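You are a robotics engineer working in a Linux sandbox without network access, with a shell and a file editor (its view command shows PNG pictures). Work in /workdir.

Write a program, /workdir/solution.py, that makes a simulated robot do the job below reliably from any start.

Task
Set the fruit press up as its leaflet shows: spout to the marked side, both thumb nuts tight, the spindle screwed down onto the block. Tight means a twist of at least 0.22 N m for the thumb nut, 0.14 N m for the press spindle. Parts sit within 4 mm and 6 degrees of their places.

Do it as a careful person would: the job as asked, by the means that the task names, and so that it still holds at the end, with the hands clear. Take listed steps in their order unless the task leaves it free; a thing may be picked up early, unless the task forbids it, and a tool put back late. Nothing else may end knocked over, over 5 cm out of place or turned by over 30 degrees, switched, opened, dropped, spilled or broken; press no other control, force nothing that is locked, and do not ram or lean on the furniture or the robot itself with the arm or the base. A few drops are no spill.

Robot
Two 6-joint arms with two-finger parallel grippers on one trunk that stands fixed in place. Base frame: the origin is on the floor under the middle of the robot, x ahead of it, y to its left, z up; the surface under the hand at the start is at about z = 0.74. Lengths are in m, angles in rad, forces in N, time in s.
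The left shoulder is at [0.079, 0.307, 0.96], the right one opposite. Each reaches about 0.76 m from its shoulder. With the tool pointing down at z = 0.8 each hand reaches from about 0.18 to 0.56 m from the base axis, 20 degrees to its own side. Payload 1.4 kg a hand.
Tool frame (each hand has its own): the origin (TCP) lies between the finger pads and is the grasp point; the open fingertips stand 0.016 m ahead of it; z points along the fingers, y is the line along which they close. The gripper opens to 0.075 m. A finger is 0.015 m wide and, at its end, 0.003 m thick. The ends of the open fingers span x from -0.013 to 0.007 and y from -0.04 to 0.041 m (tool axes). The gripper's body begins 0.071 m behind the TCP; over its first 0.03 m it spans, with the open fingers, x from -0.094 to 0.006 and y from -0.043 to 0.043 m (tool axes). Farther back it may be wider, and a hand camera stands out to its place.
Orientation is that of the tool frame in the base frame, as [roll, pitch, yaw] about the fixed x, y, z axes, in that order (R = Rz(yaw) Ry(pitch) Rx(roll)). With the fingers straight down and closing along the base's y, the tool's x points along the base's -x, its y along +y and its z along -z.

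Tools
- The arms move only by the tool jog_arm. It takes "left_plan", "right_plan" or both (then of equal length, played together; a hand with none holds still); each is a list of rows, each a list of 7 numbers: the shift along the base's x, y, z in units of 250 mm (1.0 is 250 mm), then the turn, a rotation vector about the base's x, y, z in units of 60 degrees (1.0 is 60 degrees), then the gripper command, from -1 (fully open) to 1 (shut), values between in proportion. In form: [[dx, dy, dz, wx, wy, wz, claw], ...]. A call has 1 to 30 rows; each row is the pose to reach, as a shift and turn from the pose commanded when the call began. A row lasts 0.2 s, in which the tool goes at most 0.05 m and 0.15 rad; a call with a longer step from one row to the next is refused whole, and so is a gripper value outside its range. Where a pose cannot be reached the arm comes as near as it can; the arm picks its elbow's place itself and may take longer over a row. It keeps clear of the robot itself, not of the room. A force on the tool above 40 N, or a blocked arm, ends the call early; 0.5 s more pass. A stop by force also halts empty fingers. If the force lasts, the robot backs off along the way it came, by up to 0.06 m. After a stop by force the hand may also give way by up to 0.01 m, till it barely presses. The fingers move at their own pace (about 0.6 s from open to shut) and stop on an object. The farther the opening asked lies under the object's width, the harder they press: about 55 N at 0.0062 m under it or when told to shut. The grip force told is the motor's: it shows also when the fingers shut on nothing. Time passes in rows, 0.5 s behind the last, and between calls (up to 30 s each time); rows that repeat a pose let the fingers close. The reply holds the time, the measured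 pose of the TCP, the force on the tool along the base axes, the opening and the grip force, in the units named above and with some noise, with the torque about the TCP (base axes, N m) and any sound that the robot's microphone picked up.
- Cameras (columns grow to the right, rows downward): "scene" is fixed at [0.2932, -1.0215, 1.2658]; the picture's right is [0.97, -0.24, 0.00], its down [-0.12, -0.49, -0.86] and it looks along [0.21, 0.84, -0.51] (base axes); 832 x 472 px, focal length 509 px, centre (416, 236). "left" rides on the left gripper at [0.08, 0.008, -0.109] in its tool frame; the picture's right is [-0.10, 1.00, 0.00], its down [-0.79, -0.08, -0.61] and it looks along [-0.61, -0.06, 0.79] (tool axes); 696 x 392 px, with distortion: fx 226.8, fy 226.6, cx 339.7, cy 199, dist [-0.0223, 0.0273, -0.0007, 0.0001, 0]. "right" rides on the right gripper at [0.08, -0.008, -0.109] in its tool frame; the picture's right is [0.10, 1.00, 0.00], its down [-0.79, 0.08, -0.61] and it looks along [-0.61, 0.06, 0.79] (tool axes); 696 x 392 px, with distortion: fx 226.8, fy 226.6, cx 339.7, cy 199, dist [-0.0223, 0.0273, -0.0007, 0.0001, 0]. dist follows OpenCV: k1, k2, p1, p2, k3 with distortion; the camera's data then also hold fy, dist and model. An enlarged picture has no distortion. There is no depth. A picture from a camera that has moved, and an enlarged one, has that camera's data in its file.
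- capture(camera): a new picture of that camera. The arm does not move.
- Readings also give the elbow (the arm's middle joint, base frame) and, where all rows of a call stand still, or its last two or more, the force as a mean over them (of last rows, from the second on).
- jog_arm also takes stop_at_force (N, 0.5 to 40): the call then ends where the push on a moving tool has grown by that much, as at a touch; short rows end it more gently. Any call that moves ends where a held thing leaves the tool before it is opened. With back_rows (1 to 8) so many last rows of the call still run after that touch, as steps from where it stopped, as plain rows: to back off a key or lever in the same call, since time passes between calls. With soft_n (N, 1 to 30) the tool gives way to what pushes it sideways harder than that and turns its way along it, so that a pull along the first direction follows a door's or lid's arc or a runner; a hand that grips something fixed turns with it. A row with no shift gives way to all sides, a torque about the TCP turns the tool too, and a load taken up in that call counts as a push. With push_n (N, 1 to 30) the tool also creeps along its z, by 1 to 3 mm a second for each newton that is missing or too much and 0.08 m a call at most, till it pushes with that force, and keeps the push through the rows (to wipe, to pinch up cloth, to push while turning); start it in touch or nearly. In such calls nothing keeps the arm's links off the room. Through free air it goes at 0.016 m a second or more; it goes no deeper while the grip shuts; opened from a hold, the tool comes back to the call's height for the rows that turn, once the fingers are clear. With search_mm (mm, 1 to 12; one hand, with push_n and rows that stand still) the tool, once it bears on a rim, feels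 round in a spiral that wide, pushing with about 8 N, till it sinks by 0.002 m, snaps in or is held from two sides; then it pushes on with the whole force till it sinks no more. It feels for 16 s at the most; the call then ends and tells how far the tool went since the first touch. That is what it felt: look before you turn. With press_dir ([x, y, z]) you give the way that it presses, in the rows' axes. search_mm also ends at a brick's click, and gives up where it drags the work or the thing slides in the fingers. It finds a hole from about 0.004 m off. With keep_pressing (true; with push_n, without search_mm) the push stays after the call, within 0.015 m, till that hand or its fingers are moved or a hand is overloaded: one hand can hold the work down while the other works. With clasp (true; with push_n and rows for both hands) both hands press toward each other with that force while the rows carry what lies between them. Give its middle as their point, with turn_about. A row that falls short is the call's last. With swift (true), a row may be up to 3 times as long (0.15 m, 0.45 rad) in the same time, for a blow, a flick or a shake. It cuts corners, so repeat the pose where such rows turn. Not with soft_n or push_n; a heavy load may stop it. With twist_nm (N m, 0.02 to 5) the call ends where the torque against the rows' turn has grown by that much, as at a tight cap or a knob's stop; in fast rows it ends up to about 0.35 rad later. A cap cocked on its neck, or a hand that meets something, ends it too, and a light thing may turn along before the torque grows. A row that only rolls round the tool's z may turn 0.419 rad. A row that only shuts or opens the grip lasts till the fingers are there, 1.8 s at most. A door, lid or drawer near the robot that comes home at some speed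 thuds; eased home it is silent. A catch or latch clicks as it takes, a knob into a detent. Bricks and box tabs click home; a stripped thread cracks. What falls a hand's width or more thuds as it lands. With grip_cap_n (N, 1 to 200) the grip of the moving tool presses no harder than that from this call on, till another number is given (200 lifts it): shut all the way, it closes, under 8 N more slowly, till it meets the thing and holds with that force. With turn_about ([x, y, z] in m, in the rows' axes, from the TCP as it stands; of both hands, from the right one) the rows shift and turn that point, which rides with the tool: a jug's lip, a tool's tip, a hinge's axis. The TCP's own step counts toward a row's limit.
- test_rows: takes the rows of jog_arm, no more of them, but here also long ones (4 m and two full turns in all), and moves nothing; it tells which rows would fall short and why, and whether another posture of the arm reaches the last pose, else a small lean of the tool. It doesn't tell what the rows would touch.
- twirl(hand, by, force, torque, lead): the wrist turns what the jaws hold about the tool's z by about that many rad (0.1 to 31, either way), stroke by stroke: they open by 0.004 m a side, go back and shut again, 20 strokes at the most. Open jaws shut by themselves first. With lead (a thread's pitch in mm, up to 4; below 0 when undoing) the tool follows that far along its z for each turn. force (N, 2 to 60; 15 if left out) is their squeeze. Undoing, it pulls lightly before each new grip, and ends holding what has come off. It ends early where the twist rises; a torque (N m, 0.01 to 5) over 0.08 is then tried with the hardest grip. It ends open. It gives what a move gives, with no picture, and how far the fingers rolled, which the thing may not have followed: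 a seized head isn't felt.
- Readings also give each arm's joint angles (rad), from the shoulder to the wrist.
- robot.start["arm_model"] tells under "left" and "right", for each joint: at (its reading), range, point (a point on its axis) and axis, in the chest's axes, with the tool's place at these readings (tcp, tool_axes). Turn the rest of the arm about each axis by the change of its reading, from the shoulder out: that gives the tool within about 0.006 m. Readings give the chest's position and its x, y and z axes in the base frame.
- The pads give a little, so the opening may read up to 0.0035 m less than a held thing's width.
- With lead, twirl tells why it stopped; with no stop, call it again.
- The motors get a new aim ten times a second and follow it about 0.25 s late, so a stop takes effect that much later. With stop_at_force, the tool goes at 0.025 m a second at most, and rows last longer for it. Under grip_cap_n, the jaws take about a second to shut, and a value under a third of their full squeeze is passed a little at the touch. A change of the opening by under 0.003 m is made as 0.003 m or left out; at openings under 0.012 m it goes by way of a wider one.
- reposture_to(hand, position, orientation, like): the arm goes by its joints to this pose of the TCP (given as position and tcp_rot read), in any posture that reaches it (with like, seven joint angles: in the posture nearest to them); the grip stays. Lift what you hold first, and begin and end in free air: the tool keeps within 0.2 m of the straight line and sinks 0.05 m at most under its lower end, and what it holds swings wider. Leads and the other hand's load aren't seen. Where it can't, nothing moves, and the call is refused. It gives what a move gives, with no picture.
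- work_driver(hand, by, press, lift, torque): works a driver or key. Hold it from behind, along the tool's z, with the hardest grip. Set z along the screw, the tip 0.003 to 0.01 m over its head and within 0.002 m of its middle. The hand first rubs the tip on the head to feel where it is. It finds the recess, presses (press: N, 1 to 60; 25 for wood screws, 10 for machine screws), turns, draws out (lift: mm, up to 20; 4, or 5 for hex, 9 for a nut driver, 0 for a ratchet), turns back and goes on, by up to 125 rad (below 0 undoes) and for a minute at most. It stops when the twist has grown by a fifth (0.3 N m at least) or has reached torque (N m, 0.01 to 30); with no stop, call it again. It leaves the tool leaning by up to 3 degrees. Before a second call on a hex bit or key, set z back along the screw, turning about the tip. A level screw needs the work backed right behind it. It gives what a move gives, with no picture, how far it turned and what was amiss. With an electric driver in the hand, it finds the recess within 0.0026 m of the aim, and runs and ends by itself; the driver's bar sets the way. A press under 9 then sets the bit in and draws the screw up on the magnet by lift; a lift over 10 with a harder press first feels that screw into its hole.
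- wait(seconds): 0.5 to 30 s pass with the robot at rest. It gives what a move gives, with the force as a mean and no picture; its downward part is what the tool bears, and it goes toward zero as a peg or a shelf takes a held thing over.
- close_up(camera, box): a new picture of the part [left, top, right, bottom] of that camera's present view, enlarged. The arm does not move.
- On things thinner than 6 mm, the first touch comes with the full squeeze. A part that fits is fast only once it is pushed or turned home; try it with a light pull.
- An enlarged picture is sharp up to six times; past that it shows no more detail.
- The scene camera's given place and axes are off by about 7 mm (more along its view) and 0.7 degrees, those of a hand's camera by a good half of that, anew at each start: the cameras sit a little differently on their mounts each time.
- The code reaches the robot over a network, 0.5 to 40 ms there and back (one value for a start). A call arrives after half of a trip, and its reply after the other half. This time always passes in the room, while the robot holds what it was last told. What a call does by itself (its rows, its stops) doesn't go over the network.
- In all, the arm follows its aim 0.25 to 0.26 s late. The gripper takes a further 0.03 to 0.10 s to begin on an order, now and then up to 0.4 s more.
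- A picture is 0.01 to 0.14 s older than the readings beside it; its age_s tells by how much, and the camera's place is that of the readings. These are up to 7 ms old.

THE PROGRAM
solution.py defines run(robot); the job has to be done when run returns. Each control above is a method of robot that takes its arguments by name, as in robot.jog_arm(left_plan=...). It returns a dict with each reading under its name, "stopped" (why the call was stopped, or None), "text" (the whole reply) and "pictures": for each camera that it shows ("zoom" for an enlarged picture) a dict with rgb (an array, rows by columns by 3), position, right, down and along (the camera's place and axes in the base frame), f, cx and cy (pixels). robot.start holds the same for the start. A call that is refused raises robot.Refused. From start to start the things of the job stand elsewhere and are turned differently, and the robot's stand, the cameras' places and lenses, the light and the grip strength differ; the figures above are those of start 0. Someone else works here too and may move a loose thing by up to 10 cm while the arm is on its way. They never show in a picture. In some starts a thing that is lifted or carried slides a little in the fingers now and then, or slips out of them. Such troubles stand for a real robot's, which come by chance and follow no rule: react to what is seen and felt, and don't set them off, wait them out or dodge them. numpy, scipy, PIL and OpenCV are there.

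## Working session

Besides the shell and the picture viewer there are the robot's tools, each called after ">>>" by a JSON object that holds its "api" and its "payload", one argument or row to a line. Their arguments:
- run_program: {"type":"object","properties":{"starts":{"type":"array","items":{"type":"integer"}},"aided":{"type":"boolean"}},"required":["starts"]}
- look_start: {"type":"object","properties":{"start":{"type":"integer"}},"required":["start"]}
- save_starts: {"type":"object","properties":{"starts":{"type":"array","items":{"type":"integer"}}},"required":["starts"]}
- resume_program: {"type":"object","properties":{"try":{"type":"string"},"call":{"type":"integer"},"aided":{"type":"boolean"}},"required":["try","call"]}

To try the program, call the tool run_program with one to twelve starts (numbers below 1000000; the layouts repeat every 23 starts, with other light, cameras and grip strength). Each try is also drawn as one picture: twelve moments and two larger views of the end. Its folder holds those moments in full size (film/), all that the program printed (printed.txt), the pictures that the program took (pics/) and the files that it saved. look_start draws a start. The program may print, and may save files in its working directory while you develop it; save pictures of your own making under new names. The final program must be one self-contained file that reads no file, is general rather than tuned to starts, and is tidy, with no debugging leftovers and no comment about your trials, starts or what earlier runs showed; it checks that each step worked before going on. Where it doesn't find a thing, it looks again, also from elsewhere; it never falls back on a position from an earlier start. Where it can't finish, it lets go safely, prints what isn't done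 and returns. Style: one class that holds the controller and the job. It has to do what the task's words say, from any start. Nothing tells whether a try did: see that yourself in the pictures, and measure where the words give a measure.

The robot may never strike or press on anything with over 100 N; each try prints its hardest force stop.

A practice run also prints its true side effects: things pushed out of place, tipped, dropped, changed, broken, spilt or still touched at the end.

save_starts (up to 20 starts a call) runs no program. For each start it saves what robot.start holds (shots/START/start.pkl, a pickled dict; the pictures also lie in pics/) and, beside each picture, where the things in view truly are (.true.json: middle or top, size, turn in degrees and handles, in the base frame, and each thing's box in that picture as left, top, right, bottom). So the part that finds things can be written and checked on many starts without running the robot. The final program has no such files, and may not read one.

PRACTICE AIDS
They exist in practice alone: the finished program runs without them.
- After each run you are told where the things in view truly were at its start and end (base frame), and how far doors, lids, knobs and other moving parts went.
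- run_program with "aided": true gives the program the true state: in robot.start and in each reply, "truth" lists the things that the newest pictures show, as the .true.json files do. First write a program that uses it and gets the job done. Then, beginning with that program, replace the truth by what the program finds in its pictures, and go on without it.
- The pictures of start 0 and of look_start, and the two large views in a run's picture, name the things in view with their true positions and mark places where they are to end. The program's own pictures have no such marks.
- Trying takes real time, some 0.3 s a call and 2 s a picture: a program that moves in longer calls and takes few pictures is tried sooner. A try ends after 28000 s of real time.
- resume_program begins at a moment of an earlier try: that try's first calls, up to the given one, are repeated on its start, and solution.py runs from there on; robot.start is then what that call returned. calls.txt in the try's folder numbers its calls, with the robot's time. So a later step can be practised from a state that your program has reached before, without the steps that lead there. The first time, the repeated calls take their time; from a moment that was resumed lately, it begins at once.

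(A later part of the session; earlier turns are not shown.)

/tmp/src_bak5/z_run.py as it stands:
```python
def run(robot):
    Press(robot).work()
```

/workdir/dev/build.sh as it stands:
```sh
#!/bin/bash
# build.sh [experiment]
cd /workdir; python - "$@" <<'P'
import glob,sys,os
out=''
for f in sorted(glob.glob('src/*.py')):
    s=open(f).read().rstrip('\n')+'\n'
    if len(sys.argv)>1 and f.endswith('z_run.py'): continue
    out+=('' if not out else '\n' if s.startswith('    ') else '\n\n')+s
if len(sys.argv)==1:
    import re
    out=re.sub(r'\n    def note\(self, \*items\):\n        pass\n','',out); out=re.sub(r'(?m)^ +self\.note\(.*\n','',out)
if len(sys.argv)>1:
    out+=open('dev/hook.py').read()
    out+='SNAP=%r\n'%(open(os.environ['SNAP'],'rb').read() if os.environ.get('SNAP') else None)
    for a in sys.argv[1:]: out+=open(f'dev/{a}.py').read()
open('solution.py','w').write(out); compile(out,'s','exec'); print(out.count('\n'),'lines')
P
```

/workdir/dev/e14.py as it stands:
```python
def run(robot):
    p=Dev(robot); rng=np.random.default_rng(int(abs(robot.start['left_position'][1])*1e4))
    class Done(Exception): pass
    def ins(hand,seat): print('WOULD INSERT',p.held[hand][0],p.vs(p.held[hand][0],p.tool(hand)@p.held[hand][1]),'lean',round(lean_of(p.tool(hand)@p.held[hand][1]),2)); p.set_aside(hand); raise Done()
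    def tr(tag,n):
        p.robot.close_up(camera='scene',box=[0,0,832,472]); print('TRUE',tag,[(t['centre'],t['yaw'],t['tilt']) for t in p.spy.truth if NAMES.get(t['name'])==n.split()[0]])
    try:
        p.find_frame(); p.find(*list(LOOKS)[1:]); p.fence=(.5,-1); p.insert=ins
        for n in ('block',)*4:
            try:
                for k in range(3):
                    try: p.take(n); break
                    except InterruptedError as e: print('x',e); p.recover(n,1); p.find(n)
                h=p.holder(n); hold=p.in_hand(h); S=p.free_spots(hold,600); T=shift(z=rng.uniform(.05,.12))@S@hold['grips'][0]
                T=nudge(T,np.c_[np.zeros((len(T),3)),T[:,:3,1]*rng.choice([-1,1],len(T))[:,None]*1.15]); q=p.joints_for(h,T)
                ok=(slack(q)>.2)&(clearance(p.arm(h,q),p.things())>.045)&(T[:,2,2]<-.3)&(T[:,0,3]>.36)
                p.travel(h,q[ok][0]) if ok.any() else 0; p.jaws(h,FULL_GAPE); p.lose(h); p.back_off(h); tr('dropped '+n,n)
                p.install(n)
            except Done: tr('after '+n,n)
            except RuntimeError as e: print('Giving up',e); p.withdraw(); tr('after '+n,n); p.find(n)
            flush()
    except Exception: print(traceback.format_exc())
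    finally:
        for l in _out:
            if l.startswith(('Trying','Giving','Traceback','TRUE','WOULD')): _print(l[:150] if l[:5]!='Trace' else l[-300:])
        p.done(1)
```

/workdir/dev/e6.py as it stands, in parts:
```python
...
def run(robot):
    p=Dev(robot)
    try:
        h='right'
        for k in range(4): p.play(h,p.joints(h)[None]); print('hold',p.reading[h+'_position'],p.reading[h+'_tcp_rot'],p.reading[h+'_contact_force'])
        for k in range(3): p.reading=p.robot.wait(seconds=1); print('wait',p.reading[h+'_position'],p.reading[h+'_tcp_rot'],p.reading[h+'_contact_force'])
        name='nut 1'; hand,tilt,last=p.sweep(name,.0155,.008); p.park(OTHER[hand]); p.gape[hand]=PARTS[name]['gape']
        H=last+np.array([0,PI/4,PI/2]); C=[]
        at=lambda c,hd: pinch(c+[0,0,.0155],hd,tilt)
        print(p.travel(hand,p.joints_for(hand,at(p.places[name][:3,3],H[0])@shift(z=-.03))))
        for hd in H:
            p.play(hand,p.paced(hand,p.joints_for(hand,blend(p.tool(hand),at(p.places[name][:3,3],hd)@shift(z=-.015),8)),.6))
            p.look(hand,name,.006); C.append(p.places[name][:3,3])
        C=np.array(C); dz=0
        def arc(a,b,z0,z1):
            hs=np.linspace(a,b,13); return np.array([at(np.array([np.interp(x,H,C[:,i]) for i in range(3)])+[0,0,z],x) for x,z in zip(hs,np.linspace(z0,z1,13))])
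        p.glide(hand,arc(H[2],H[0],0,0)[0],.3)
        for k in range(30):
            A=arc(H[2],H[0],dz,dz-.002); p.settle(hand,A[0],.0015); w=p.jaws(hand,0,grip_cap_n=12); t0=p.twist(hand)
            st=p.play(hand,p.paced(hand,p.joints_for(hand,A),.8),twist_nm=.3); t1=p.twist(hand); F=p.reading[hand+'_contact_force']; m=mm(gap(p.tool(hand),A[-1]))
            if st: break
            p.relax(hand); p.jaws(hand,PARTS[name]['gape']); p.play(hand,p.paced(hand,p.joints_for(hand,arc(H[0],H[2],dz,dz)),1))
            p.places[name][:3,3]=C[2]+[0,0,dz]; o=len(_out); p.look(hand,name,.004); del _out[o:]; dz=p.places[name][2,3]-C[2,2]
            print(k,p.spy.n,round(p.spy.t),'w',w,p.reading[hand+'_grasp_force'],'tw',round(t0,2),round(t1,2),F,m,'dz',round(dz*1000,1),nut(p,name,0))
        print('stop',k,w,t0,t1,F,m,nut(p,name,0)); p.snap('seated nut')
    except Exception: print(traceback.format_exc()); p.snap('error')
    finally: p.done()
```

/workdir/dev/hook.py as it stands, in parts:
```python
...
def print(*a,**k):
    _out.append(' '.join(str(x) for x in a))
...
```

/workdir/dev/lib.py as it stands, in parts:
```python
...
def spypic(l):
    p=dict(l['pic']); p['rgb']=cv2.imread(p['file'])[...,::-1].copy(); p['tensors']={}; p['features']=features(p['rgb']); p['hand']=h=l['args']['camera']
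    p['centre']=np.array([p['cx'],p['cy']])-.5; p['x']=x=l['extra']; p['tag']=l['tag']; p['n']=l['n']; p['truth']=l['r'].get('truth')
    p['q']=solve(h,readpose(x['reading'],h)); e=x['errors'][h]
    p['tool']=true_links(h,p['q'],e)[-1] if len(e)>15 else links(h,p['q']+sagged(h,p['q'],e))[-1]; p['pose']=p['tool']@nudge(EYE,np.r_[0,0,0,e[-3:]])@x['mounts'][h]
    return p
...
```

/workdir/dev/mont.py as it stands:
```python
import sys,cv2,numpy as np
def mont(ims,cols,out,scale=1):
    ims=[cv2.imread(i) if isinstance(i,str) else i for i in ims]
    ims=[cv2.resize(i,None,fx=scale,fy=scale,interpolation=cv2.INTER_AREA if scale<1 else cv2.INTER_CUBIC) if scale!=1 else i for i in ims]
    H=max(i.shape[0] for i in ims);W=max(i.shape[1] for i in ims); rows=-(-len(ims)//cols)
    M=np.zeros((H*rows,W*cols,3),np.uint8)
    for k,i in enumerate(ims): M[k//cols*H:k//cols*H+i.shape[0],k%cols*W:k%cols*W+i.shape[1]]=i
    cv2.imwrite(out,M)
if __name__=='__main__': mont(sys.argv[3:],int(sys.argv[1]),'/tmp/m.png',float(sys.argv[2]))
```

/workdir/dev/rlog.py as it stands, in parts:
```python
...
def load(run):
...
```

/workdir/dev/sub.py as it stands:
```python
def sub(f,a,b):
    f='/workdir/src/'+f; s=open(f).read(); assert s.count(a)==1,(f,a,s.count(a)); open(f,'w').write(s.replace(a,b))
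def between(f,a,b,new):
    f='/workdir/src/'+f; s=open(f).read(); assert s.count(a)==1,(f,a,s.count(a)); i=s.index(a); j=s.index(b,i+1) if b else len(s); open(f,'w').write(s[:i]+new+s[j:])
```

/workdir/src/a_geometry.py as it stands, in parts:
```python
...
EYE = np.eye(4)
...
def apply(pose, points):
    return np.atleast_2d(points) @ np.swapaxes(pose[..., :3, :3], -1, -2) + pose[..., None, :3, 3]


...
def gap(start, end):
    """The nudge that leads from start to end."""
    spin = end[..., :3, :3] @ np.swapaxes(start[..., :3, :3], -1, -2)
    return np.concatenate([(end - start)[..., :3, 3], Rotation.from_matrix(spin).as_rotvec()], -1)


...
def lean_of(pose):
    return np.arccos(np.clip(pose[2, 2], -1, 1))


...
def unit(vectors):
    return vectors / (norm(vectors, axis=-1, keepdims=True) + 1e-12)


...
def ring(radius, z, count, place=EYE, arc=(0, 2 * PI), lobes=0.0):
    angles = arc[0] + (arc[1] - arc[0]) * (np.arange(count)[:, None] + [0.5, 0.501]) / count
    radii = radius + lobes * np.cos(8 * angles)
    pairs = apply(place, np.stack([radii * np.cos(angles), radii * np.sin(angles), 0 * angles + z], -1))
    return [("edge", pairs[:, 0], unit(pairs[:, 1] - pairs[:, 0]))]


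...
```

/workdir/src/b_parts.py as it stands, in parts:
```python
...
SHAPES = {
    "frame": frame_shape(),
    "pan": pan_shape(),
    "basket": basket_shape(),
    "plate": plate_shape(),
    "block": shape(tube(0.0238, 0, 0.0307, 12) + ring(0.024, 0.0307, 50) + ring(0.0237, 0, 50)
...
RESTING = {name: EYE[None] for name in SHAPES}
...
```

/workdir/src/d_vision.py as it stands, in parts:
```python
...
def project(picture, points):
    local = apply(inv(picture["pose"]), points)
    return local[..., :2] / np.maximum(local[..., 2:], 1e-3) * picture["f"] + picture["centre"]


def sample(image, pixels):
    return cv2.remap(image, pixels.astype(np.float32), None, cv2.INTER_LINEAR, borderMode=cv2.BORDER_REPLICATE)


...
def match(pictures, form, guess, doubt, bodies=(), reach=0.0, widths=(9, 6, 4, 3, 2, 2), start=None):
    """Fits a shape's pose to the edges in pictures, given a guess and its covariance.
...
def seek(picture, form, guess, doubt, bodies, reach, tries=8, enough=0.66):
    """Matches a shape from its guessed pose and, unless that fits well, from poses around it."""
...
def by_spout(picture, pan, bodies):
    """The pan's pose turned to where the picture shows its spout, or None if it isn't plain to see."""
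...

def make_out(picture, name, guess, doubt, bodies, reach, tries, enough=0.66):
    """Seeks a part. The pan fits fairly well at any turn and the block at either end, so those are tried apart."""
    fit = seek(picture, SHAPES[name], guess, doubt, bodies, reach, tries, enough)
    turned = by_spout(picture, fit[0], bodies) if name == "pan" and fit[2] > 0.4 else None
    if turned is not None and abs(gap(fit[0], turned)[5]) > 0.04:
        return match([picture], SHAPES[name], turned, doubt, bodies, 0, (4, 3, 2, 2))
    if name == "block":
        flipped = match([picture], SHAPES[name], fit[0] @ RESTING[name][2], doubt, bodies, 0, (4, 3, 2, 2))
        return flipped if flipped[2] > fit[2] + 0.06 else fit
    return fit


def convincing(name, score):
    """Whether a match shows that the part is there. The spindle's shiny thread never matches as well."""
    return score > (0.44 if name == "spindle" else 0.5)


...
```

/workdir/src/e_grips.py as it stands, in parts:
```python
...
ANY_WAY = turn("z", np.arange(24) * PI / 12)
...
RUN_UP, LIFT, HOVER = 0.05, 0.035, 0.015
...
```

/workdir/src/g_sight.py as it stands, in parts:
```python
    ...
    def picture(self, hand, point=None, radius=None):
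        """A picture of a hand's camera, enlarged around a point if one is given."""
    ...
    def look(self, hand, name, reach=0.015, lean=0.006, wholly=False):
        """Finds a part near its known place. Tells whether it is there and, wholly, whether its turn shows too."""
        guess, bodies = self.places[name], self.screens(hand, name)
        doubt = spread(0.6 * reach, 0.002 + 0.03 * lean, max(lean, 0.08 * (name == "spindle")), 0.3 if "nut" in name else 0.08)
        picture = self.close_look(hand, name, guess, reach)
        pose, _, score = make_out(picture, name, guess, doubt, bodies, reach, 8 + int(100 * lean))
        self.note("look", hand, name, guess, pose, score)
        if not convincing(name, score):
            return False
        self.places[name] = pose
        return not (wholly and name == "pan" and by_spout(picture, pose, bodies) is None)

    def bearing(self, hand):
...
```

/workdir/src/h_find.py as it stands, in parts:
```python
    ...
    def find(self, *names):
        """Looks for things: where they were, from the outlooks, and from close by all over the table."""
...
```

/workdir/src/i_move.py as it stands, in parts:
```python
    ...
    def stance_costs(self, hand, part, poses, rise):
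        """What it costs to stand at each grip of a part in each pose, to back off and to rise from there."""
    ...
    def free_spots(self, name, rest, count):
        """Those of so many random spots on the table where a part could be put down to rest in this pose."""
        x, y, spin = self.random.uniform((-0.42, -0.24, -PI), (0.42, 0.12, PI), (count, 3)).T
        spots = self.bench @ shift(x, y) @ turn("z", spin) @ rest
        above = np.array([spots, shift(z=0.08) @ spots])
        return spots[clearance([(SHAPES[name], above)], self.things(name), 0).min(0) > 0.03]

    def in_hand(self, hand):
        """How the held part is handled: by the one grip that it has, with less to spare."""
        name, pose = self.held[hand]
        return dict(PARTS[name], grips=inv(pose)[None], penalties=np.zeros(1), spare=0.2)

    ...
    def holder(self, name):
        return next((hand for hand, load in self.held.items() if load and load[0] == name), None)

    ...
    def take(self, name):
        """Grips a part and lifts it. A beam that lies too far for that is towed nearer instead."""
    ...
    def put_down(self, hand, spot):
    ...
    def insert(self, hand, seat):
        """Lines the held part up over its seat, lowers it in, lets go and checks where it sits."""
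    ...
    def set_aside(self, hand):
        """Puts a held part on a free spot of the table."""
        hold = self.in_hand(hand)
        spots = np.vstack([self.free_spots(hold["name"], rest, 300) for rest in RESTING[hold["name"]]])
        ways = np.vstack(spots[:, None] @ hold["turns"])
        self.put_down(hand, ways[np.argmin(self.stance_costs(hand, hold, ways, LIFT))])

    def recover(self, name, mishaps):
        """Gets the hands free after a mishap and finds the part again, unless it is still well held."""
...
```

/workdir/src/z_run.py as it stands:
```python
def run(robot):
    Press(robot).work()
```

>>> {"api": "run_program", "payload": {
  "starts": [26,30,31,32],
  "aided": true
}}

```text
start 26: the program ran to its end; ended at 135 s after 98 calls; force stops 0; side effects: press block is still touched; picture: runs/026_start26/film.png
truly, at the start (base frame, m): juice pan middle [0.295, 0.297, 0.751], turned 125.0 degrees; slatted press basket middle [0.572, -0.16, 0.782], turned -126.0 degrees; pressing plate middle [0.453, 0.484, 0.754], turned -131.0 degrees; packing block middle [0.704, 0.29, 0.756], turned 38.0 degrees; cross beam middle [0.603, -0.337, 0.751], turned 173.0 degrees; thumb nut middle [0.346, -0.253, 0.793], turned -75.0 degrees; thumb nut middle [0.359, -0.302, 0.793], turned -75.0 degrees; press spindle middle [0.252, -0.03, 0.748], turned -115.0 degrees; spindle rest middle [0.36, -0.306, 0.761], turned -75.0 degrees; press frame middle [0.495, 0.05, 0.833], turned -90.0 degrees
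truly, at the end (base frame, m): juice pan middle [0.295, 0.297, 0.751], turned 125.0 degrees; slatted press basket middle [0.572, -0.16, 0.782], turned -126.0 degrees; pressing plate middle [0.453, 0.484, 0.754], turned -131.0 degrees; packing block middle [0.704, 0.289, 0.793], turned 38.0 degrees; cross beam middle [0.603, -0.337, 0.751], turned 173.0 degrees; thumb nut middle [0.346, -0.253, 0.793], turned -75.0 degrees; thumb nut middle [0.359, -0.302, 0.793], turned -75.0 degrees; press spindle middle [0.252, -0.03, 0.748], turned -115.0 degrees; spindle rest middle [0.36, -0.306, 0.761], turned -75.0 degrees; press frame middle [0.495, 0.05, 0.833], turned -90.0 degrees; press leaflet middle [0.828, -0.062, 0.873], turned -74.0 degrees
t):
  File "solution.py", line 1955, in run
    h=p.holder(n); hold=p.in_hand(h); S=p.free_spots(hold,600); T=shift(z=rng.uniform(.05,.12))@S@hold['grips'][0]
                                        ~~~~~~~~~~~~^^^^^^^^^^
TypeError: Press.free_spots() missing 1 required positional argument: 'count'

real 142 sim 134.6 calls 98 in calls 115

start 30: the program ran to its end; ended at 132 s after 106 calls; force stops 0; side effects: press block is still touched; picture: runs/026_start30/film.png
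truly, at the start (base frame, m): juice pan middle [0.347, 0.274, 0.751], turned -144.0 degrees; slatted press basket middle [0.636, -0.26, 0.782], turned -4.0 degrees; pressing plate middle [0.654, 0.144, 0.754], turned 164.0 degrees; packing block middle [0.548, 0.255, 0.756], turned -6.0 degrees; cross beam middle [0.314, -0.312, 0.751], turned 67.0 degrees; thumb nut middle [0.436, -0.406, 0.793], turned -99.0 degrees; thumb nut middle [0.428, -0.455, 0.793], turned -99.0 degrees; press spindle middle [0.495, -0.304, 0.748], turned -4.0 degrees; press frame middle [0.495, -0.05, 0.833], turned -90.0 degrees; spindle rest middle [0.427, -0.46, 0.761], turned -99.0 degrees
truly, at the end (base frame, m): juice pan middle [0.347, 0.274, 0.751], turned -144.0 degrees; slatted press basket middle [0.636, -0.26, 0.782], turned -4.0 degrees; pressing plate middle [0.654, 0.144, 0.754], turned 164.0 degrees; packing block middle [0.546, 0.255, 0.79], turned -6.0 degrees; cross beam middle [0.314, -0.312, 0.751], turned 67.0 degrees; thumb nut middle [0.436, -0.406, 0.793], turned -99.0 degrees; thumb nut middle [0.428, -0.455, 0.793], turned -99.0 degrees; press spindle middle [0.495, -0.304, 0.748], turned -4.0 degrees; press frame middle [0.495, -0.05, 0.833], turned -90.0 degrees; spindle rest middle [0.427, -0.46, 0.761], turned -99.0 degrees
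t):
  File "solution.py", line 1955, in run
    h=p.holder(n); hold=p.in_hand(h); S=p.free_spots(hold,600); T=shift(z=rng.uniform(.05,.12))@S@hold['grips'][0]
                                        ~~~~~~~~~~~~^^^^^^^^^^
TypeError: Press.free_spots() missing 1 required positional argument: 'count'

real 154 sim 131.8 calls 106 in calls 118

start 31: the program ran to its end; ended at 172 s after 192 calls; force stops 0; side effects: press block is still touched; picture: runs/026_start31/film.png
truly, at the start (base frame, m): juice pan middle [0.475, 0.018, 0.751], turned -35.0 degrees; slatted press basket middle [0.297, -0.26, 0.782], turned 83.0 degrees; pressing plate middle [0.477, 0.22, 0.754], turned -2.0 degrees; packing block middle [0.624, -0.11, 0.756], turned 50.0 degrees; cross beam middle [0.552, -0.547, 0.751], turned 93.0 degrees; thumb nut middle [0.455, -0.615, 0.793], turned -88.0 degrees; thumb nut middle [0.457, -0.665, 0.793], turned -88.0 degrees; press spindle middle [0.43, -0.423, 0.748], turned -124.0 degrees; press frame middle [0.495, -0.25, 0.833], turned -90.0 degrees
truly, at the end (base frame, m): juice pan middle [0.475, 0.018, 0.751], turned -35.0 degrees; slatted press basket middle [0.297, -0.26, 0.782], turned 83.0 degrees; pressing plate middle [0.477, 0.22, 0.754], turned -2.0 degrees; packing block middle [0.624, -0.111, 0.791], turned 50.0 degrees; cross beam middle [0.552, -0.547, 0.751], turned 93.0 degrees; thumb nut middle [0.455, -0.615, 0.793], turned -88.0 degrees; thumb nut middle [0.457, -0.665, 0.793], turned -88.0 degrees; press spindle middle [0.43, -0.423, 0.748], turned -124.0 degrees; press frame middle [0.495, -0.25, 0.833], turned -90.0 degrees; press leaflet middle [0.794, -0.282, 0.873], turned -95.0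 degrees; clay seedling pot middle [0.05, 0.605, 0.964], turned 0.0 degrees
t):
  File "solution.py", line 1955, in run
    h=p.holder(n); hold=p.in_hand(h); S=p.free_spots(hold,600); T=shift(z=rng.uniform(.05,.12))@S@hold['grips'][0]
                                        ~~~~~~~~~~~~^^^^^^^^^^
TypeError: Press.free_spots() missing 1 required positional argument: 'count'

real 224 sim 172.1 calls 192 in calls 178

start 32: the program ran to its end; ended at 140 s after 108 calls; force stops 0; side effects: press block is still touched; picture: runs/026_start32/film.png
truly, at the start (base frame, m): juice pan middle [0.295, 0.127, 0.751], turned -79.0 degrees; slatted press basket middle [0.25, -0.23, 0.782], turned -106.0 degrees; pressing plate middle [0.53, 0.309, 0.754], turned 117.0 degrees; packing block middle [0.447, 0.06, 0.756], turned 72.0 degrees; cross beam middle [0.564, -0.457, 0.751], turned -55.0 degrees; thumb nut middle [0.374, -0.361, 0.793], turned -60.0 degrees; thumb nut middle [0.399, -0.404, 0.793], turned -60.0 degrees; press spindle middle [0.543, -0.681, 0.748], turned 115.0 degrees; spindle rest middle [0.402, -0.409, 0.761], turned -60.0 degrees; press frame middle [0.495, -0.15, 0.833], turned -90.0 degrees
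truly, at the end (base frame, m): juice pan middle [0.295, 0.127, 0.751], turned -79.0 degrees; slatted press basket middle [0.25, -0.23, 0.782], turned -106.0 degrees; pressing plate middle [0.53, 0.309, 0.754], turned 117.0 degrees; packing block middle [0.447, 0.06, 0.791], turned 71.0 degrees; cross beam middle [0.564, -0.457, 0.751], turned -55.0 degrees; thumb nut middle [0.374, -0.361, 0.793], turned -60.0 degrees; thumb nut middle [0.399, -0.404, 0.793], turned -60.0 degrees; press spindle middle [0.543, -0.681, 0.748], turned 115.0 degrees; press frame middle [0.495, -0.15, 0.833], turned -90.0 degrees; spindle rest middle [0.402, -0.409, 0.761], turned -60.0 degrees; press leaflet middle [0.796, -0.121, 0.873], turned -93.0 degrees
t):
  File "solution.py", line 1955, in run
    h=p.holder(n); hold=p.in_hand(h); S=p.free_spots(hold,600); T=shift(z=rng.uniform(.05,.12))@S@hold['grips'][0]
                                        ~~~~~~~~~~~~^^^^^^^^^^
TypeError: Press.free_spots() missing 1 required positional argument: 'count'

real 155 sim 139.7 calls 108 in calls 122
```

```bash
cd /workdir; sed -i 's/p.free_spots(hold,600)/p.free_spots(n,EYE,600)/' dev/e14.py; dev/build.sh devp e14
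```

```text
1967 lines
```

>>> {"api": "run_program", "payload": {
  "starts": [26,30,31,32],
  "aided": true
}}

```text
start 26: the program ran to its end; ended at 335 s after 236 calls; force stops 0; side effects: press block on the floor; picture: runs/027_start26/film.png
truly, at the start (base frame, m): juice pan middle [0.295, 0.297, 0.751], turned 125.0 degrees; slatted press basket middle [0.572, -0.16, 0.782], turned -126.0 degrees; pressing plate middle [0.453, 0.484, 0.754], turned -131.0 degrees; packing block middle [0.704, 0.29, 0.756], turned 38.0 degrees; cross beam middle [0.603, -0.337, 0.751], turned 173.0 degrees; thumb nut middle [0.346, -0.253, 0.793], turned -75.0 degrees; thumb nut middle [0.359, -0.302, 0.793], turned -75.0 degrees; press spindle middle [0.252, -0.03, 0.748], turned -115.0 degrees; spindle rest middle [0.36, -0.306, 0.761], turned -75.0 degrees; press frame middle [0.495, 0.05, 0.833], turned -90.0 degrees
truly, at the end (base frame, m): juice pan middle [0.295, 0.297, 0.751], turned 125.0 degrees; slatted press basket middle [0.572, -0.16, 0.782], turned -126.0 degrees; pressing plate middle [0.453, 0.484, 0.754], turned -131.0 degrees; packing block middle [-0.009, 0.289, 0.101], turned 160.0 degrees; cross beam middle [0.603, -0.337, 0.751], turned 173.0 degrees; thumb nut middle [0.346, -0.253, 0.793], turned -75.0 degrees; thumb nut middle [0.359, -0.302, 0.793], turned -75.0 degrees; press spindle middle [0.252, -0.03, 0.748], turned -115.0 degrees; spindle rest middle [0.36, -0.306, 0.761], turned -75.0 degrees
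lay(hand, np.vstack([rows, leg[-1]]))
    ~~~~~~~~~^^^^^^^^^^^^^^^^^^^^^^^^^^^^^^^^^^
  File "solution.py", line 880, in play
    raise InterruptedError(self.reading["stopped"])
InterruptedError: stopped in row 15 (left hand): the held thing left the tool; the commanded pose is now the measured one

real 409 sim 334.6 calls 236 in calls 361

start 30: the program ran to its end; ended at 510 s after 363 calls; force stops 0; side effects: none; picture: runs/027_start30/film.png
truly, at the start (base frame, m): juice pan middle [0.347, 0.274, 0.751], turned -144.0 degrees; slatted press basket middle [0.636, -0.26, 0.782], turned -4.0 degrees; pressing plate middle [0.654, 0.144, 0.754], turned 164.0 degrees; packing block middle [0.548, 0.255, 0.756], turned -6.0 degrees; cross beam middle [0.314, -0.312, 0.751], turned 67.0 degrees; thumb nut middle [0.436, -0.406, 0.793], turned -99.0 degrees; thumb nut middle [0.428, -0.455, 0.793], turned -99.0 degrees; press spindle middle [0.495, -0.304, 0.748], turned -4.0 degrees; press frame middle [0.495, -0.05, 0.833], turned -90.0 degrees; spindle rest middle [0.427, -0.46, 0.761], turned -99.0 degrees
truly, at the end (base frame, m): juice pan middle [0.347, 0.274, 0.751], turned -144.0 degrees; slatted press basket middle [0.636, -0.26, 0.782], turned -4.0 degrees; pressing plate middle [0.654, 0.144, 0.754], turned 164.0 degrees; packing block middle [0.354, 0.141, 0.756], turned 28.0 degrees; cross beam middle [0.314, -0.312, 0.751], turned 67.0 degrees; thumb nut middle [0.436, -0.406, 0.793], turned -99.0 degrees; thumb nut middle [0.428, -0.455, 0.793], turned -99.0 degrees; press spindle middle [0.495, -0.304, 0.748], turned -4.0 degrees; press frame middle [0.495, -0.05, 0.833], turned -90.0 degrees
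TRUE dropped block [([0.518, 0.469, 0.764], -153.0, 90)]
WOULD INSERT block vs true [4.7, 16.0, 17.8, -25.8, -125.3, 126.4] lean 1.58
TRUE after block [([0.606, 0.333, 0.756], -39.0, 0)]
TRUE dropped block [([0.454, 0.458, 0.764], 109.0, 90)]
WOULD INSERT block vs true [16.9, 6.3, 14.8, -118.8, -45.2, 127.1] lean 1.57
TRUE after block [([0.52, 0.356, 0.764], 63.0, 90)]
TRUE dropped block [([0.57, 0.249, 0.756], -80.0, 180)]
WOULD INSERT block vs true [-2.0, 16.3, 18.6, 70.6, 62.1, -46.0] lean 1.58
TRUE after block [([0.602, 0.357, 0.756], 66.0, 0)]
TRUE dropped block [([0.423, 0.41, 0.763], -126.0, 90)]
WOULD INSERT block vs true [9.7, -16.5, 16.6, -86.5, 75.6, 108.6] lean 1.59
TRUE after block [([0.354, 0.141, 0.756], 28.0, 0)]
real 560 sim 510.4 calls 363 in calls 493

start 31: the program ran to its end; ended at 488 s after 389 calls; force stops 0; side effects: press block is still touched; picture: runs/027_start31/film.png
truly, at the start (base frame, m): juice pan middle [0.475, 0.018, 0.751], turned -35.0 degrees; slatted press basket middle [0.297, -0.26, 0.782], turned 83.0 degrees; pressing plate middle [0.477, 0.22, 0.754], turned -2.0 degrees; packing block middle [0.624, -0.11, 0.756], turned 50.0 degrees; cross beam middle [0.552, -0.547, 0.751], turned 93.0 degrees; thumb nut middle [0.455, -0.615, 0.793], turned -88.0 degrees; thumb nut middle [0.457, -0.665, 0.793], turned -88.0 degrees; press spindle middle [0.43, -0.423, 0.748], turned -124.0 degrees; press frame middle [0.495, -0.25, 0.833], turned -90.0 degrees
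truly, at the end (base frame, m): juice pan middle [0.475, 0.018, 0.751], turned -35.0 degrees; slatted press basket middle [0.297, -0.26, 0.782], turned 83.0 degrees; pressing plate middle [0.477, 0.22, 0.754], turned -2.0 degrees; packing block middle [0.158, -0.427, 1.069], turned 3.0 degrees; cross beam middle [0.552, -0.547, 0.751], turned 93.0 degrees; thumb nut middle [0.455, -0.615, 0.793], turned -88.0 degrees; thumb nut middle [0.457, -0.665, 0.793], turned -88.0 degrees; press spindle middle [0.43, -0.423, 0.748], turned -124.0 degrees
t, choice = PARTS[name], self.choose_grip(name)
                                ~~~~~~~~~~~~~~~~^^^^^^
  File "solution.py", line 1396, in choose_grip
    starts, seats = self.places[name] @ part["turns"], self.seat_of(name) @ part["seatings"]
                    ~~~~~~~~~~~^^^^^^
KeyError: 'block'

real 612 sim 487.8 calls 389 in calls 556

start 32: the program ran to its end; ended at 567 s after 387 calls; force stops 0; side effects: none; picture: runs/027_start32/film.png
truly, at the start (base frame, m): juice pan middle [0.295, 0.127, 0.751], turned -79.0 degrees; slatted press basket middle [0.25, -0.23, 0.782], turned -106.0 degrees; pressing plate middle [0.53, 0.309, 0.754], turned 117.0 degrees; packing block middle [0.447, 0.06, 0.756], turned 72.0 degrees; cross beam middle [0.564, -0.457, 0.751], turned -55.0 degrees; thumb nut middle [0.374, -0.361, 0.793], turned -60.0 degrees; thumb nut middle [0.399, -0.404, 0.793], turned -60.0 degrees; press spindle middle [0.543, -0.681, 0.748], turned 115.0 degrees; spindle rest middle [0.402, -0.409, 0.761], turned -60.0 degrees; press frame middle [0.495, -0.15, 0.833], turned -90.0 degrees
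truly, at the end (base frame, m): juice pan middle [0.295, 0.127, 0.751], turned -79.0 degrees; slatted press basket middle [0.25, -0.23, 0.782], turned -106.0 degrees; pressing plate middle [0.532, 0.309, 0.754], turned 117.0 degrees; packing block middle [0.514, 0.052, 0.756], turned -6.0 degrees; cross beam middle [0.564, -0.457, 0.751], turned -55.0 degrees; thumb nut middle [0.374, -0.361, 0.793], turned -60.0 degrees; thumb nut middle [0.399, -0.404, 0.793], turned -60.0 degrees; press spindle middle [0.543, -0.681, 0.748], turned 115.0 degrees; press frame middle [0.495, -0.15, 0.833], turned -90.0 degrees; spindle rest middle [0.402, -0.409, 0.761], turned -60.0 degrees; press leaflet middle [0.796, -0.121, 0.873], turned -93.0 degrees
TRUE dropped block [([0.469, 0.35, 0.763], 17.0, 90)]
WOULD INSERT block vs true [4.2, -13.2, 18.5, -84.8, -31.2, 0.2] lean 1.58
TRUE after block [([0.583, 0.081, 0.756], -28.0, 0)]
TRUE dropped block [([0.536, 0.208, 0.756], -90.0, 180)]
WOULD INSERT block vs true [-6.4, -12.3, 16.7, -91.9, 19.0, -46.1] lean 1.58
TRUE after block [([0.606, 0.142, 0.756], 50.0, 0)]
TRUE dropped block [([0.437, 0.129, 0.764], -137.0, 90)]
WOULD INSERT block vs true [9.4, -11.9, 15.1, -65.4, -60.6, -0.2] lean 1.56
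TRUE after block [([0.598, 0.214, 0.764], -104.0, 90)]
TRUE dropped block [([0.44, 0.124, 0.763], -6.0, 90)]
WOULD INSERT block vs true [-0.8, -15.2, 17.3, 11.8, 125.9, 128.0] lean 1.56
Trying again: the block has shifted in the fingers
Trying again: the block has shifted in the fingers
WOULD INSERT block vs true [7.7, 11.9, 18.2, 79.5, 97.5, -125.1] lean 1.58
Trying again: the block has shifted in the fingers
WOULD INSERT block vs true [0.5, 1.5, -0.2, 0.4, -0.1, 104.6] lean 0.01
TRUE after block [([0.514, 0.052, 0.756], -6.0, 0)]
real 624 sim 567.3 calls 387 in calls 550
```

```bash
cd /workdir; for s in 26 31; do echo == $s; grep -E "plan|took|TRUE|WOULD|Trying|Giving|Error|hold" runs/027_start$s/dev.txt | cut -c1-150 | head -40; done; echo == 32; grep -E "plan|took|TRUE|WOULD|Trying|Giving|Error|hold" runs/027_start32/dev.txt | cut -c1-150 | tail -32
```

```text
== 26
[83 119s] plan block left cost 1.34 final tilt 50 heading -8 at [ 0.   -0.    0.02]
[93 134s] took left block 0.0464
[96 137s] hold left block 0.77 [-2.6, -0.3, 32.4, -65.9, 167.1, 0.1] 
[98 138s] hold left block 0.77 [-0.3, -0.0, -0.0, 0.0, 0.0, 0.0] 
    self.check_hold(hand)
  File "solution.py", line 1527, in check_hold
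    raise InterruptedError(f"the {name} has shifted in the fingers")
InterruptedError: the block has shifted in the fingers
    except InterruptedError as e: print('x',e); p.recover(n,1); p.find(n)
    raise InterruptedError(self.reading["stopped"])
InterruptedError: stopped in row 15 (left hand): the held thing left the tool; the commanded pose is now the measured one
== 31
[102 124s] plan block right cost 1.17 final tilt 45 heading -10 at [-0.    0.    0.02]
[113 140s] took right block 0.0469
[116 143s] hold right block 0.32 [-0.4, -0.3, 0.9, 0.6, 1.0, 0.0] 
[117 143s] hold right block 0.81 [0.0, -0.2, -15.1, 0.4, 0.5, 0.0] 
[119 144s] hold right block 0.83 [-0.1, 0.0, 0.0, 0.0, 0.0, -0.0] 
KeyError: 'block'
== 32
WOULD INSERT block vs true [9.4, -11.9, 15.1, -65.4, -60.6, -0.2] lean 1.56
[286 417s] hold left block 0.96 [0.2, 0.0, -0.0, 0.0, 0.1, 0.1] 
TRUE after block [([0.598, 0.214, 0.764], -104.0, 90)]
[292 424s] plan block left cost 4.84 final tilt 50 heading -13 at [0.    0.    0.024]
[298 431s] took left block 0.0464
[301 434s] hold left block 0.97 [0.6, -0.8, -0.3, 0.1, 0.2, -0.3] 
TRUE dropped block [([0.44, 0.124, 0.763], -6.0, 90)]
[314 452s] plan block left cost 1.27 final tilt 40 heading 84 at [ 0.   -0.    0.02]
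[324 466s] took left block 0.0468
[327 469s] hold left block 0.86 [-0.0, 1.1, 0.2, 0.8, -0.1, 0.4] 
[327 469s] plan block left cost 0.41 final tilt 50 heading -3 at 
WOULD INSERT block vs true [-0.8, -15.2, 17.3, 11.8, 125.9, 128.0] lean 1.56
[333 482s] hold left block 0.77 [-2.3, -0.4, 31.6, -40.9, 174.9, -0.5] 
Trying again: the block has shifted in the fingers
[334 482s] hold left block 0.77 [-0.3, -0.3, 0.0, -0.0, 0.0, -0.0] 
[334 482s] plan block left cost 4.26 stage [0.4217 0.0849] tilt 41 heading -127 at 
[339 498s] hold left block 0.83 [19.2, 25.2, -2.3, -143.3, 108.3, -0.0] 
Trying again: the block has shifted in the fingers
[340 498s] hold left block 0.83 [0.0, -0.0, -0.1, -0.0, 0.0, 0.0] 
[340 498s] plan block left cost 0.41 final tilt 50 heading -3 at 
WOULD INSERT block vs true [7.7, 11.9, 18.2, 79.5, 97.5, -125.1] lean 1.58
[347 514s] hold left block 0.77 [-1.5, 1.5, 31.6, 121.7, 132.1, 0.3] 
Trying again: the block has shifted in the fingers
[348 514s] hold left block 0.77 [-0.1, 0.7, 0.0, 0.1, 0.0, 0.0] 
[354 525s] hold left block 0.79 [0.3, -0.6, -0.0, -0.1, 0.1, 0.0] 
[359 532s] plan block left cost 1.01 final tilt 40 heading -64 at [-0.    0.    0.02]
[371 545s] took left block 0.0458
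[374 548s] hold left block 0.69 [0.1, -1.0, 0.6, 0.8, 0.3, -0.0] 
[374 548s] plan block left cost 0.36 final tilt 40 heading -30 at 
WOULD INSERT block vs true [0.5, 1.5, -0.2, 0.4, -0.1, 104.6] lean 0.01
[380 560s] hold left block 0.77 [0.0, -0.0, 0.1, 0.1, -0.3, 0.0] 
TRUE after block [([0.514, 0.052, 0.756], -6.0, 0)]
```

```bash
cd /workdir/dev; cat rlog.py | head -30; cat > t17.py <<'E'
from lib import *
ims=[]
def face(picture,pose):
    eye=apply(inv(pose),picture['pose'][:3,3])[0]-[0,0,.0157]
    top=eye[2]>0
    px=[project(picture,apply(pose,ring(r,.031*top,24)[0][1]))[None] for r in (.006,.019)]
    a,b=(np.median(sample(picture['features'],p)[0],0) for p in px)
    return top,abs(eye[2])/norm(eye),a-b,b
for run in sorted(glob.glob('/workdir/runs/02[457]_*')):
    run=os.path.basename(run)
    try: L=load(run)
    except Exception as e: continue
    for l in L:
        if l.get('fit') and l['fit'][0]=='block' and l['tag'] in('look','scan') and l['fit'][3]>.55:
            p=spypic(l); t=[t for t in (p['truth'] or []) if t['name']=='packing block']
            top,c,d,b=face(p,l['fit'][2])
            print(run,l['n'],l['tag'],'true',t[0]['tilt'] if t else None,'lean',round(np.degrees(lean_of(l['fit'][2]))),'top' if top else 'bot',round(c,2),d.round(2),b.round(2),round(l['fit'][3],2))
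E
OMP_NUM_THREADS=1 python t17.py > /tmp/a.txt; wc -l /tmp/a.txt; grep -v "true 0 " /tmp/a.txt | cut -c5-120 | head -70
```

```text
import pickle,glob,json,cv2,numpy as np,os
def load(run):
    run=f'/workdir/runs/{run}'
    log=pickle.load(open(run+'/log.pkl','rb'))
    files=sorted(glob.glob(run+'/pics/*.png'),key=lambda f:int(os.path.basename(f).split('_')[0]))
    k=sum(len(l['r']['pictures']) for l in log); files=files[len(files)-k:]
    i=0; last=None
    for l in log:
        if 'left_position' in l['r']: last=l['r']
        l['read']=last
        for c,p in l['r']['pictures'].items():
            p['file']=files[i]; i+=1; l['pic']=p
    return log
187 /tmp/a.txt
start26 109 scan true 180 lean 180 bot 0.4 [-0.85  0.07 -0.14] [4.64 0.5  0.97] 0.76
start26 112 look true 180 lean 179 bot 0.77 [-0.93  0.06 -0.37] [4.56 0.54 1.03] 0.77
start26 114 look true 180 lean 179 bot 0.41 [-0.87 -0.05 -0.52] [4.32 0.45 0.82] 0.7
start26 116 look true 180 lean 179 bot 0.35 [-0.98 -0.11 -0.46] [4.37 0.37 0.68] 0.71
start30 115 scan true 90 lean 90 top 0.22 [ 0.02 -0.23 -0.36] [4.24 0.43 0.79] 0.71
start30 117 look true 90 lean 90 top 0.06 [ 0.01 -0.   -0.02] [4.89 0.48 0.92] 0.68
start30 119 look true 90 lean 90 bot 0.91 [-0.53 -0.36 -0.76] [3.88 0.57 0.92] 0.83
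start30 121 look true 90 lean 90 bot 0.94 [-0.52 -0.31 -0.68] [3.91 0.57 0.92] 0.86
start30 133 look true 90 lean 90 bot 0.93 [-0.51 -0.26 -0.71] [3.91 0.56 0.91] 0.85
start30 135 look true 90 lean 90 top 0.26 [ 0.03 -0.26 -0.35] [4.09 0.48 0.83] 0.73
start30 137 look true 90 lean 91 top 0.21 [ 0.2  -0.23 -0.31] [4.04 0.46 0.78] 0.75
start30 215 scan true 180 lean 179 bot 0.78 [-1.09 -0.03 -0.59] [4.58 0.5  0.93] 0.81
start30 217 look true 180 lean 179 bot 0.76 [-1.02  0.12 -0.16] [4.74 0.49 0.94] 0.78
start30 219 look true 180 lean 179 bot 0.42 [-0.82  0.13 -0.23] [4.46 0.44 0.81] 0.75
start30 221 look true 180 lean 179 bot 0.34 [-0.89  0.15 -0.22] [4.42 0.36 0.68] 0.73
start31 326 scan true 90 lean 90 top 0.65 [ 0.4  -0.42 -0.68] [4.3  0.64 1.17] 0.71
start31 329 look true 90 lean 90 bot 0.25 [-0.87 -0.09 -0.42] [4.35 0.43 0.79] 0.67
start31 331 look true 90 lean 90 bot 0.25 [-0.78 -0.23 -0.59] [4.19 0.43 0.78] 0.74
start31 333 look true 90 lean 91 bot 0.24 [-0.74 -0.2  -0.53] [4.1  0.39 0.7 ] 0.77
start32 120 scan true 180 lean 179 bot 0.84 [-1.11  0.03 -0.41] [4.65 0.49 0.89] 0.77
start32 122 look true 180 lean 179 bot 0.78 [-1.36  0.03 -0.43] [4.86 0.49 0.9 ] 0.76
start32 124 look true 180 lean 179 bot 0.42 [-0.91  0.12 -0.24] [4.43 0.4  0.7 ] 0.71
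start32 126 look true 180 lean 179 bot 0.33 [-1.06  0.04 -0.31] [4.49 0.35 0.6 ] 0.72
start30 116 scan true 90 lean 89 top 0.25 [ 0.08 -0.26 -0.41] [4.22 0.45 0.8 ] 0.73
start30 118 look true 90 lean 89 top 0.15 [-0.01 -0.16 -0.3 ] [4.76 0.42 0.77] 0.57
start30 120 look true 90 lean 89 bot 0.04 [ 0.13 -0.   -0.07] [4.49 0.52 0.89] 0.7
start30 122 look true 90 lean 90 bot 0.07 [ 0.33 -0.03 -0.09] [4.26 0.54 0.93] 0.69
start30 139 look true 90 lean 90 bot 0.07 [-0.08  0.05  0.1 ] [4.24 0.46 0.77] 0.67
start30 141 look true 90 lean 90 top 0.26 [ 0.06 -0.27 -0.35] [4.1  0.49 0.83] 0.74
start30 143 look true 90 lean 90 top 0.2 [ 0.17 -0.21 -0.28] [4.08 0.47 0.78] 0.75
start30 189 scan true 90 lean 90 top 0.68 [ 0.45 -0.39 -0.61] [4.09 0.57 1.01] 0.81
start30 191 look true 90 lean 90 top 0.63 [ 0.31 -0.39 -0.63] [4.42 0.58 1.04] 0.81
start30 193 look true 90 lean 90 top 0.97 [ 0.52 -0.38 -0.6 ] [4.11 0.55 0.95] 0.85
start30 195 look true 90 lean 90 top 0.98 [ 0.69 -0.39 -0.57] [3.97 0.55 0.92] 0.87
start30 212 look true 90 lean 90 top 0.97 [ 0.69 -0.38 -0.58] [3.97 0.53 0.93] 0.84
start30 215 look true 90 lean 90 top 0.97 [ 0.68 -0.4  -0.6 ] [3.99 0.54 0.95] 0.82
start30 217 look true 90 lean 90 top 0.98 [ 0.78 -0.4  -0.53] [3.9  0.53 0.87] 0.86
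start30 232 scan true 180 lean 180 bot 0.81 [-1.13  0.   -0.44] [4.64 0.5  0.91] 0.84
start30 234 look true 180 lean 179 bot 0.74 [-1.1   0.09 -0.21] [4.78 0.5  0.95] 0.75
start30 236 look true 180 lean 179 bot 0.3 [-1.26  0.21 -0.17] [4.88 0.41 0.74] 0.7
start30 238 look true 180 lean 179 bot 0.19 [-0.59  0.17  0.06] [5.08 0.32 0.58] 0.76
start30 255 look true 90 lean 91 bot 0.29 [-0.6  -0.32 -0.68] [3.93 0.46 0.8 ] 0.72
start30 258 look true 90 lean 90 top 0.26 [ 0.01 -0.26 -0.39] [4.13 0.48 0.85] 0.75
start30 260 look true 90 lean 90 top 0.24 [ 0.11 -0.24 -0.33] [4.12 0.47 0.8 ] 0.73
start30 309 scan true 90 lean 90 top 0.54 [ 0.54 -0.4  -0.6 ] [4.11 0.61 1.02] 0.77
start30 312 look true 90 lean 90 bot 0.41 [-0.51 -0.07 -0.5 ] [4.02 0.54 0.93] 0.68
start30 314 look true 90 lean 90 bot 0.06 [ 0.39 -0.1  -0.16] [4.6  0.48 0.87] 0.7
start30 316 look true 90 lean 90 bot 0.04 [ 0.32 -0.11 -0.17] [4.68 0.51 0.88] 0.7
start30 336 look true 90 lean 90 bot 0.04 [ 0.25 -0.04 -0.05] [4.24 0.49 0.87] 0.67
start30 339 look true 90 lean 90 top 0.28 [ 0.49 -0.26 -0.36] [4.28 0.47 0.76] 0.77
start30 341 look true 90 lean 90 top 0.24 [ 0.43 -0.2  -0.26] [4.33 0.43 0.68] 0.76
start31 275 scan true 30 lean 0 top 0.32 [ 0.4  -0.05 -0.08] [4.98 0.21 0.61] 0.62
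start32 115 scan true 90 lean 90 bot 0.11 [-0.02 -0.04 -0.02] [4.3  0.45 0.74] 0.57
start32 119 scan true 90 lean 90 top 0.5 [ 0.25 -0.24 -0.36] [4.26 0.61 1.08] 0.72
start32 122 look true 90 lean 90 bot 0.31 [-0.51 -0.03 -0.39] [4.03 0.43 0.82] 0.66
start32 124 look true 90 lean 90 bot 0.21 [-0.61 -0.12 -0.43] [4.   0.39 0.67] 0.71
start32 126 look true 90 lean 91 bot 0.21 [-0.61 -0.05 -0.36] [4.06 0.39 0.68] 0.71
start32 144 look true 90 lean 90 bot 0.26 [-0.46 -0.03 -0.24] [4.14 0.47 0.79] 0.69
start32 147 look true 90 lean 90 top 0.22 [ 0.03 -0.22 -0.31] [4.07 0.43 0.75] 0.72
start32 149 look true 90 lean 90 top 0.2 [ 0.04 -0.21 -0.3 ] [4.1  0.42 0.74] 0.74
start32 191 scan true 180 lean 179 bot 0.73 [-1.01  0.03 -0.49] [4.52 0.49 0.91] 0.82
start32 193 look true 180 lean 179 bot 0.76 [-0.97  0.11 -0.14] [4.71 0.5  0.94] 0.76
start32 195 look true 180 lean 179 bot 0.26 [-1.35  0.24 -0.05] [4.96 0.37 0.67] 0.71
start32 197 look true 180 lean 179 bot 0.16 [-0.65  0.18  0.25] [5.11 0.26 0.46] 0.68
start32 219 look true 90 lean 90 bot 0.27 [-0.37  0.05 -0.12] [4.09 0.49 0.83] 0.71
start32 222 look true 90 lean 90 top 0.21 [-0.07 -0.25 -0.29] [4.11 0.46 0.78] 0.75
start32 224 look true 90 lean 90 top 0.24 [-0.28 -0.25 -0.26] [4.16 0.45 0.78] 0.74
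start32 270 scan true 90 lean 90 top 0.82 [ 0.71 -0.35 -0.58] [4.   0.55 0.97] 0.82
start32 272 look true 90 lean 90 top 0.65 [ 0.65 -0.35 -0.59] [4.14 0.54 0.97] 0.82
start32 274 look true 90 lean 90 top 0.97 [ 0.7  -0.4  -0.58] [3.91 0.55 0.91] 0.78
```

```bash
cd /workdir/dev; python - <<'E'
import re,numpy as np
R=[]
for l in open('/tmp/a.txt'):
    if ' true 0 ' not in l: continue
    m=re.search(r'lean (\d+) (\w+) ([\d.]+) \[(.*?)\] \[(.*?)\] ([\d.]+)',l); R.append([int(m[1]),float(m[3]),*map(float,m[4].split()),*map(float,m[5].split())])
R=np.array(R); print(len(R),'flipped',(R[:,0]>90).sum())
for lo,hi in((0,.2),(.2,.35),(.35,.6),(.6,1)):
    S=R[(R[:,1]>=lo)&(R[:,1]<hi)]
    if len(S): print(lo,hi,len(S),'min',S[:,2:5].min(0),'max',S[:,2:5].max(0))
E
```

```text
109 flipped 0
0 0.2 6 min [-0.05 -0.26 -0.34] max [0.13 0.   0.03]
0.2 0.35 31 min [-0.04 -0.44 -0.57] max [ 0.34 -0.23 -0.3 ]
0.35 0.6 37 min [-0.01 -0.56 -0.8 ] max [ 0.63 -0.28 -0.48]
0.6 1 32 min [-0.04 -0.63 -1.08] max [ 0.57 -0.33 -0.62]
```

```bash
cd /workdir; cat > /tmp/ed.py <<'E'
import sys; sys.path.insert(0,'/workdir/dev')
from sub import *
between('d_vision.py','def make_out','def convincing','''def by_face(picture, block):
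    """The block's pose, turned over unless the dark bore shows at its foot. None if neither face is plain to see."""
    facing = unit(apply(inv(block), picture["pose"][:3, 3])[0] - SHAPES["block"]["middle"])[2]
    if abs(facing) < 0.3:
        return None
    circles = np.array([ring(radius, 0.031 * (facing > 0), 24, block)[0][1] for radius in (0.006, 0.019)])
    middle, rim = np.median(sample(picture["features"], project(picture, circles))[..., 0], axis=1)
    return block if (middle < rim - 0.3) == (facing < 0) else block @ RESTING["block"][2]


def make_out(picture, name, guess, doubt, bodies, reach, tries, enough=0.66):
    """Seeks a part. The pan fits fairly well at any turn, so its spout is sought apart."""
    fit = seek(picture, SHAPES[name], guess, doubt, bodies, reach, tries, enough)
    turned = by_spout(picture, fit[0], bodies) if name == "pan" and fit[2] > 0.4 else None
    if turned is not None and abs(gap(fit[0], turned)[5]) > 0.04:
        return match([picture], SHAPES[name], turned, doubt, bodies, 0, (4, 3, 2, 2))
    return fit


''')
sub('g_sight.py','''        self.places[name] = pose
        return not (wholly and name == "pan" and by_spout(picture, pose, bodies) is None)
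''','''        if wholly and name == "block" and name in self.lost:
            pose = by_face(picture, pose)
        if pose is None:
            return False
        self.places[name] = pose
        return not (wholly and name == "pan" and by_spout(picture, pose, bodies) is None)
''')
E
python /tmp/ed.py; python - <<'E'
s=open('/workdir/dev/e14.py').read()
a=s.index("                for k in range(3):"); b=s.index("                h=p.holder(n)")
s=s[:a]+'''                for k in range(4):
                    try:
                        if p.holder(n): break
                        if n not in p.places: p.find(n)
                        p.take(n); break
                    except InterruptedError as e: print('x',e); p.recover(n,1)
'''+s[b:]
s=s.replace("p.set_aside(hand); raise Done()","print('TRUE lean of tool in block',round(np.degrees(lean_of(p.held[hand][1])))); hold=p.in_hand(hand); W=np.vstack(p.free_spots('block',EYE,600)[:,None]@ANY_WAY); p.put_down(hand,W[np.argmin(p.stance_costs(hand,hold,W,LIFT))]); raise Done()")
s=s.replace("'WOULD'","'WOULDX'")
open('/workdir/dev/e14.py','w').write(s)
E
dev/build.sh devp e14
```

```text
1981 lines
```

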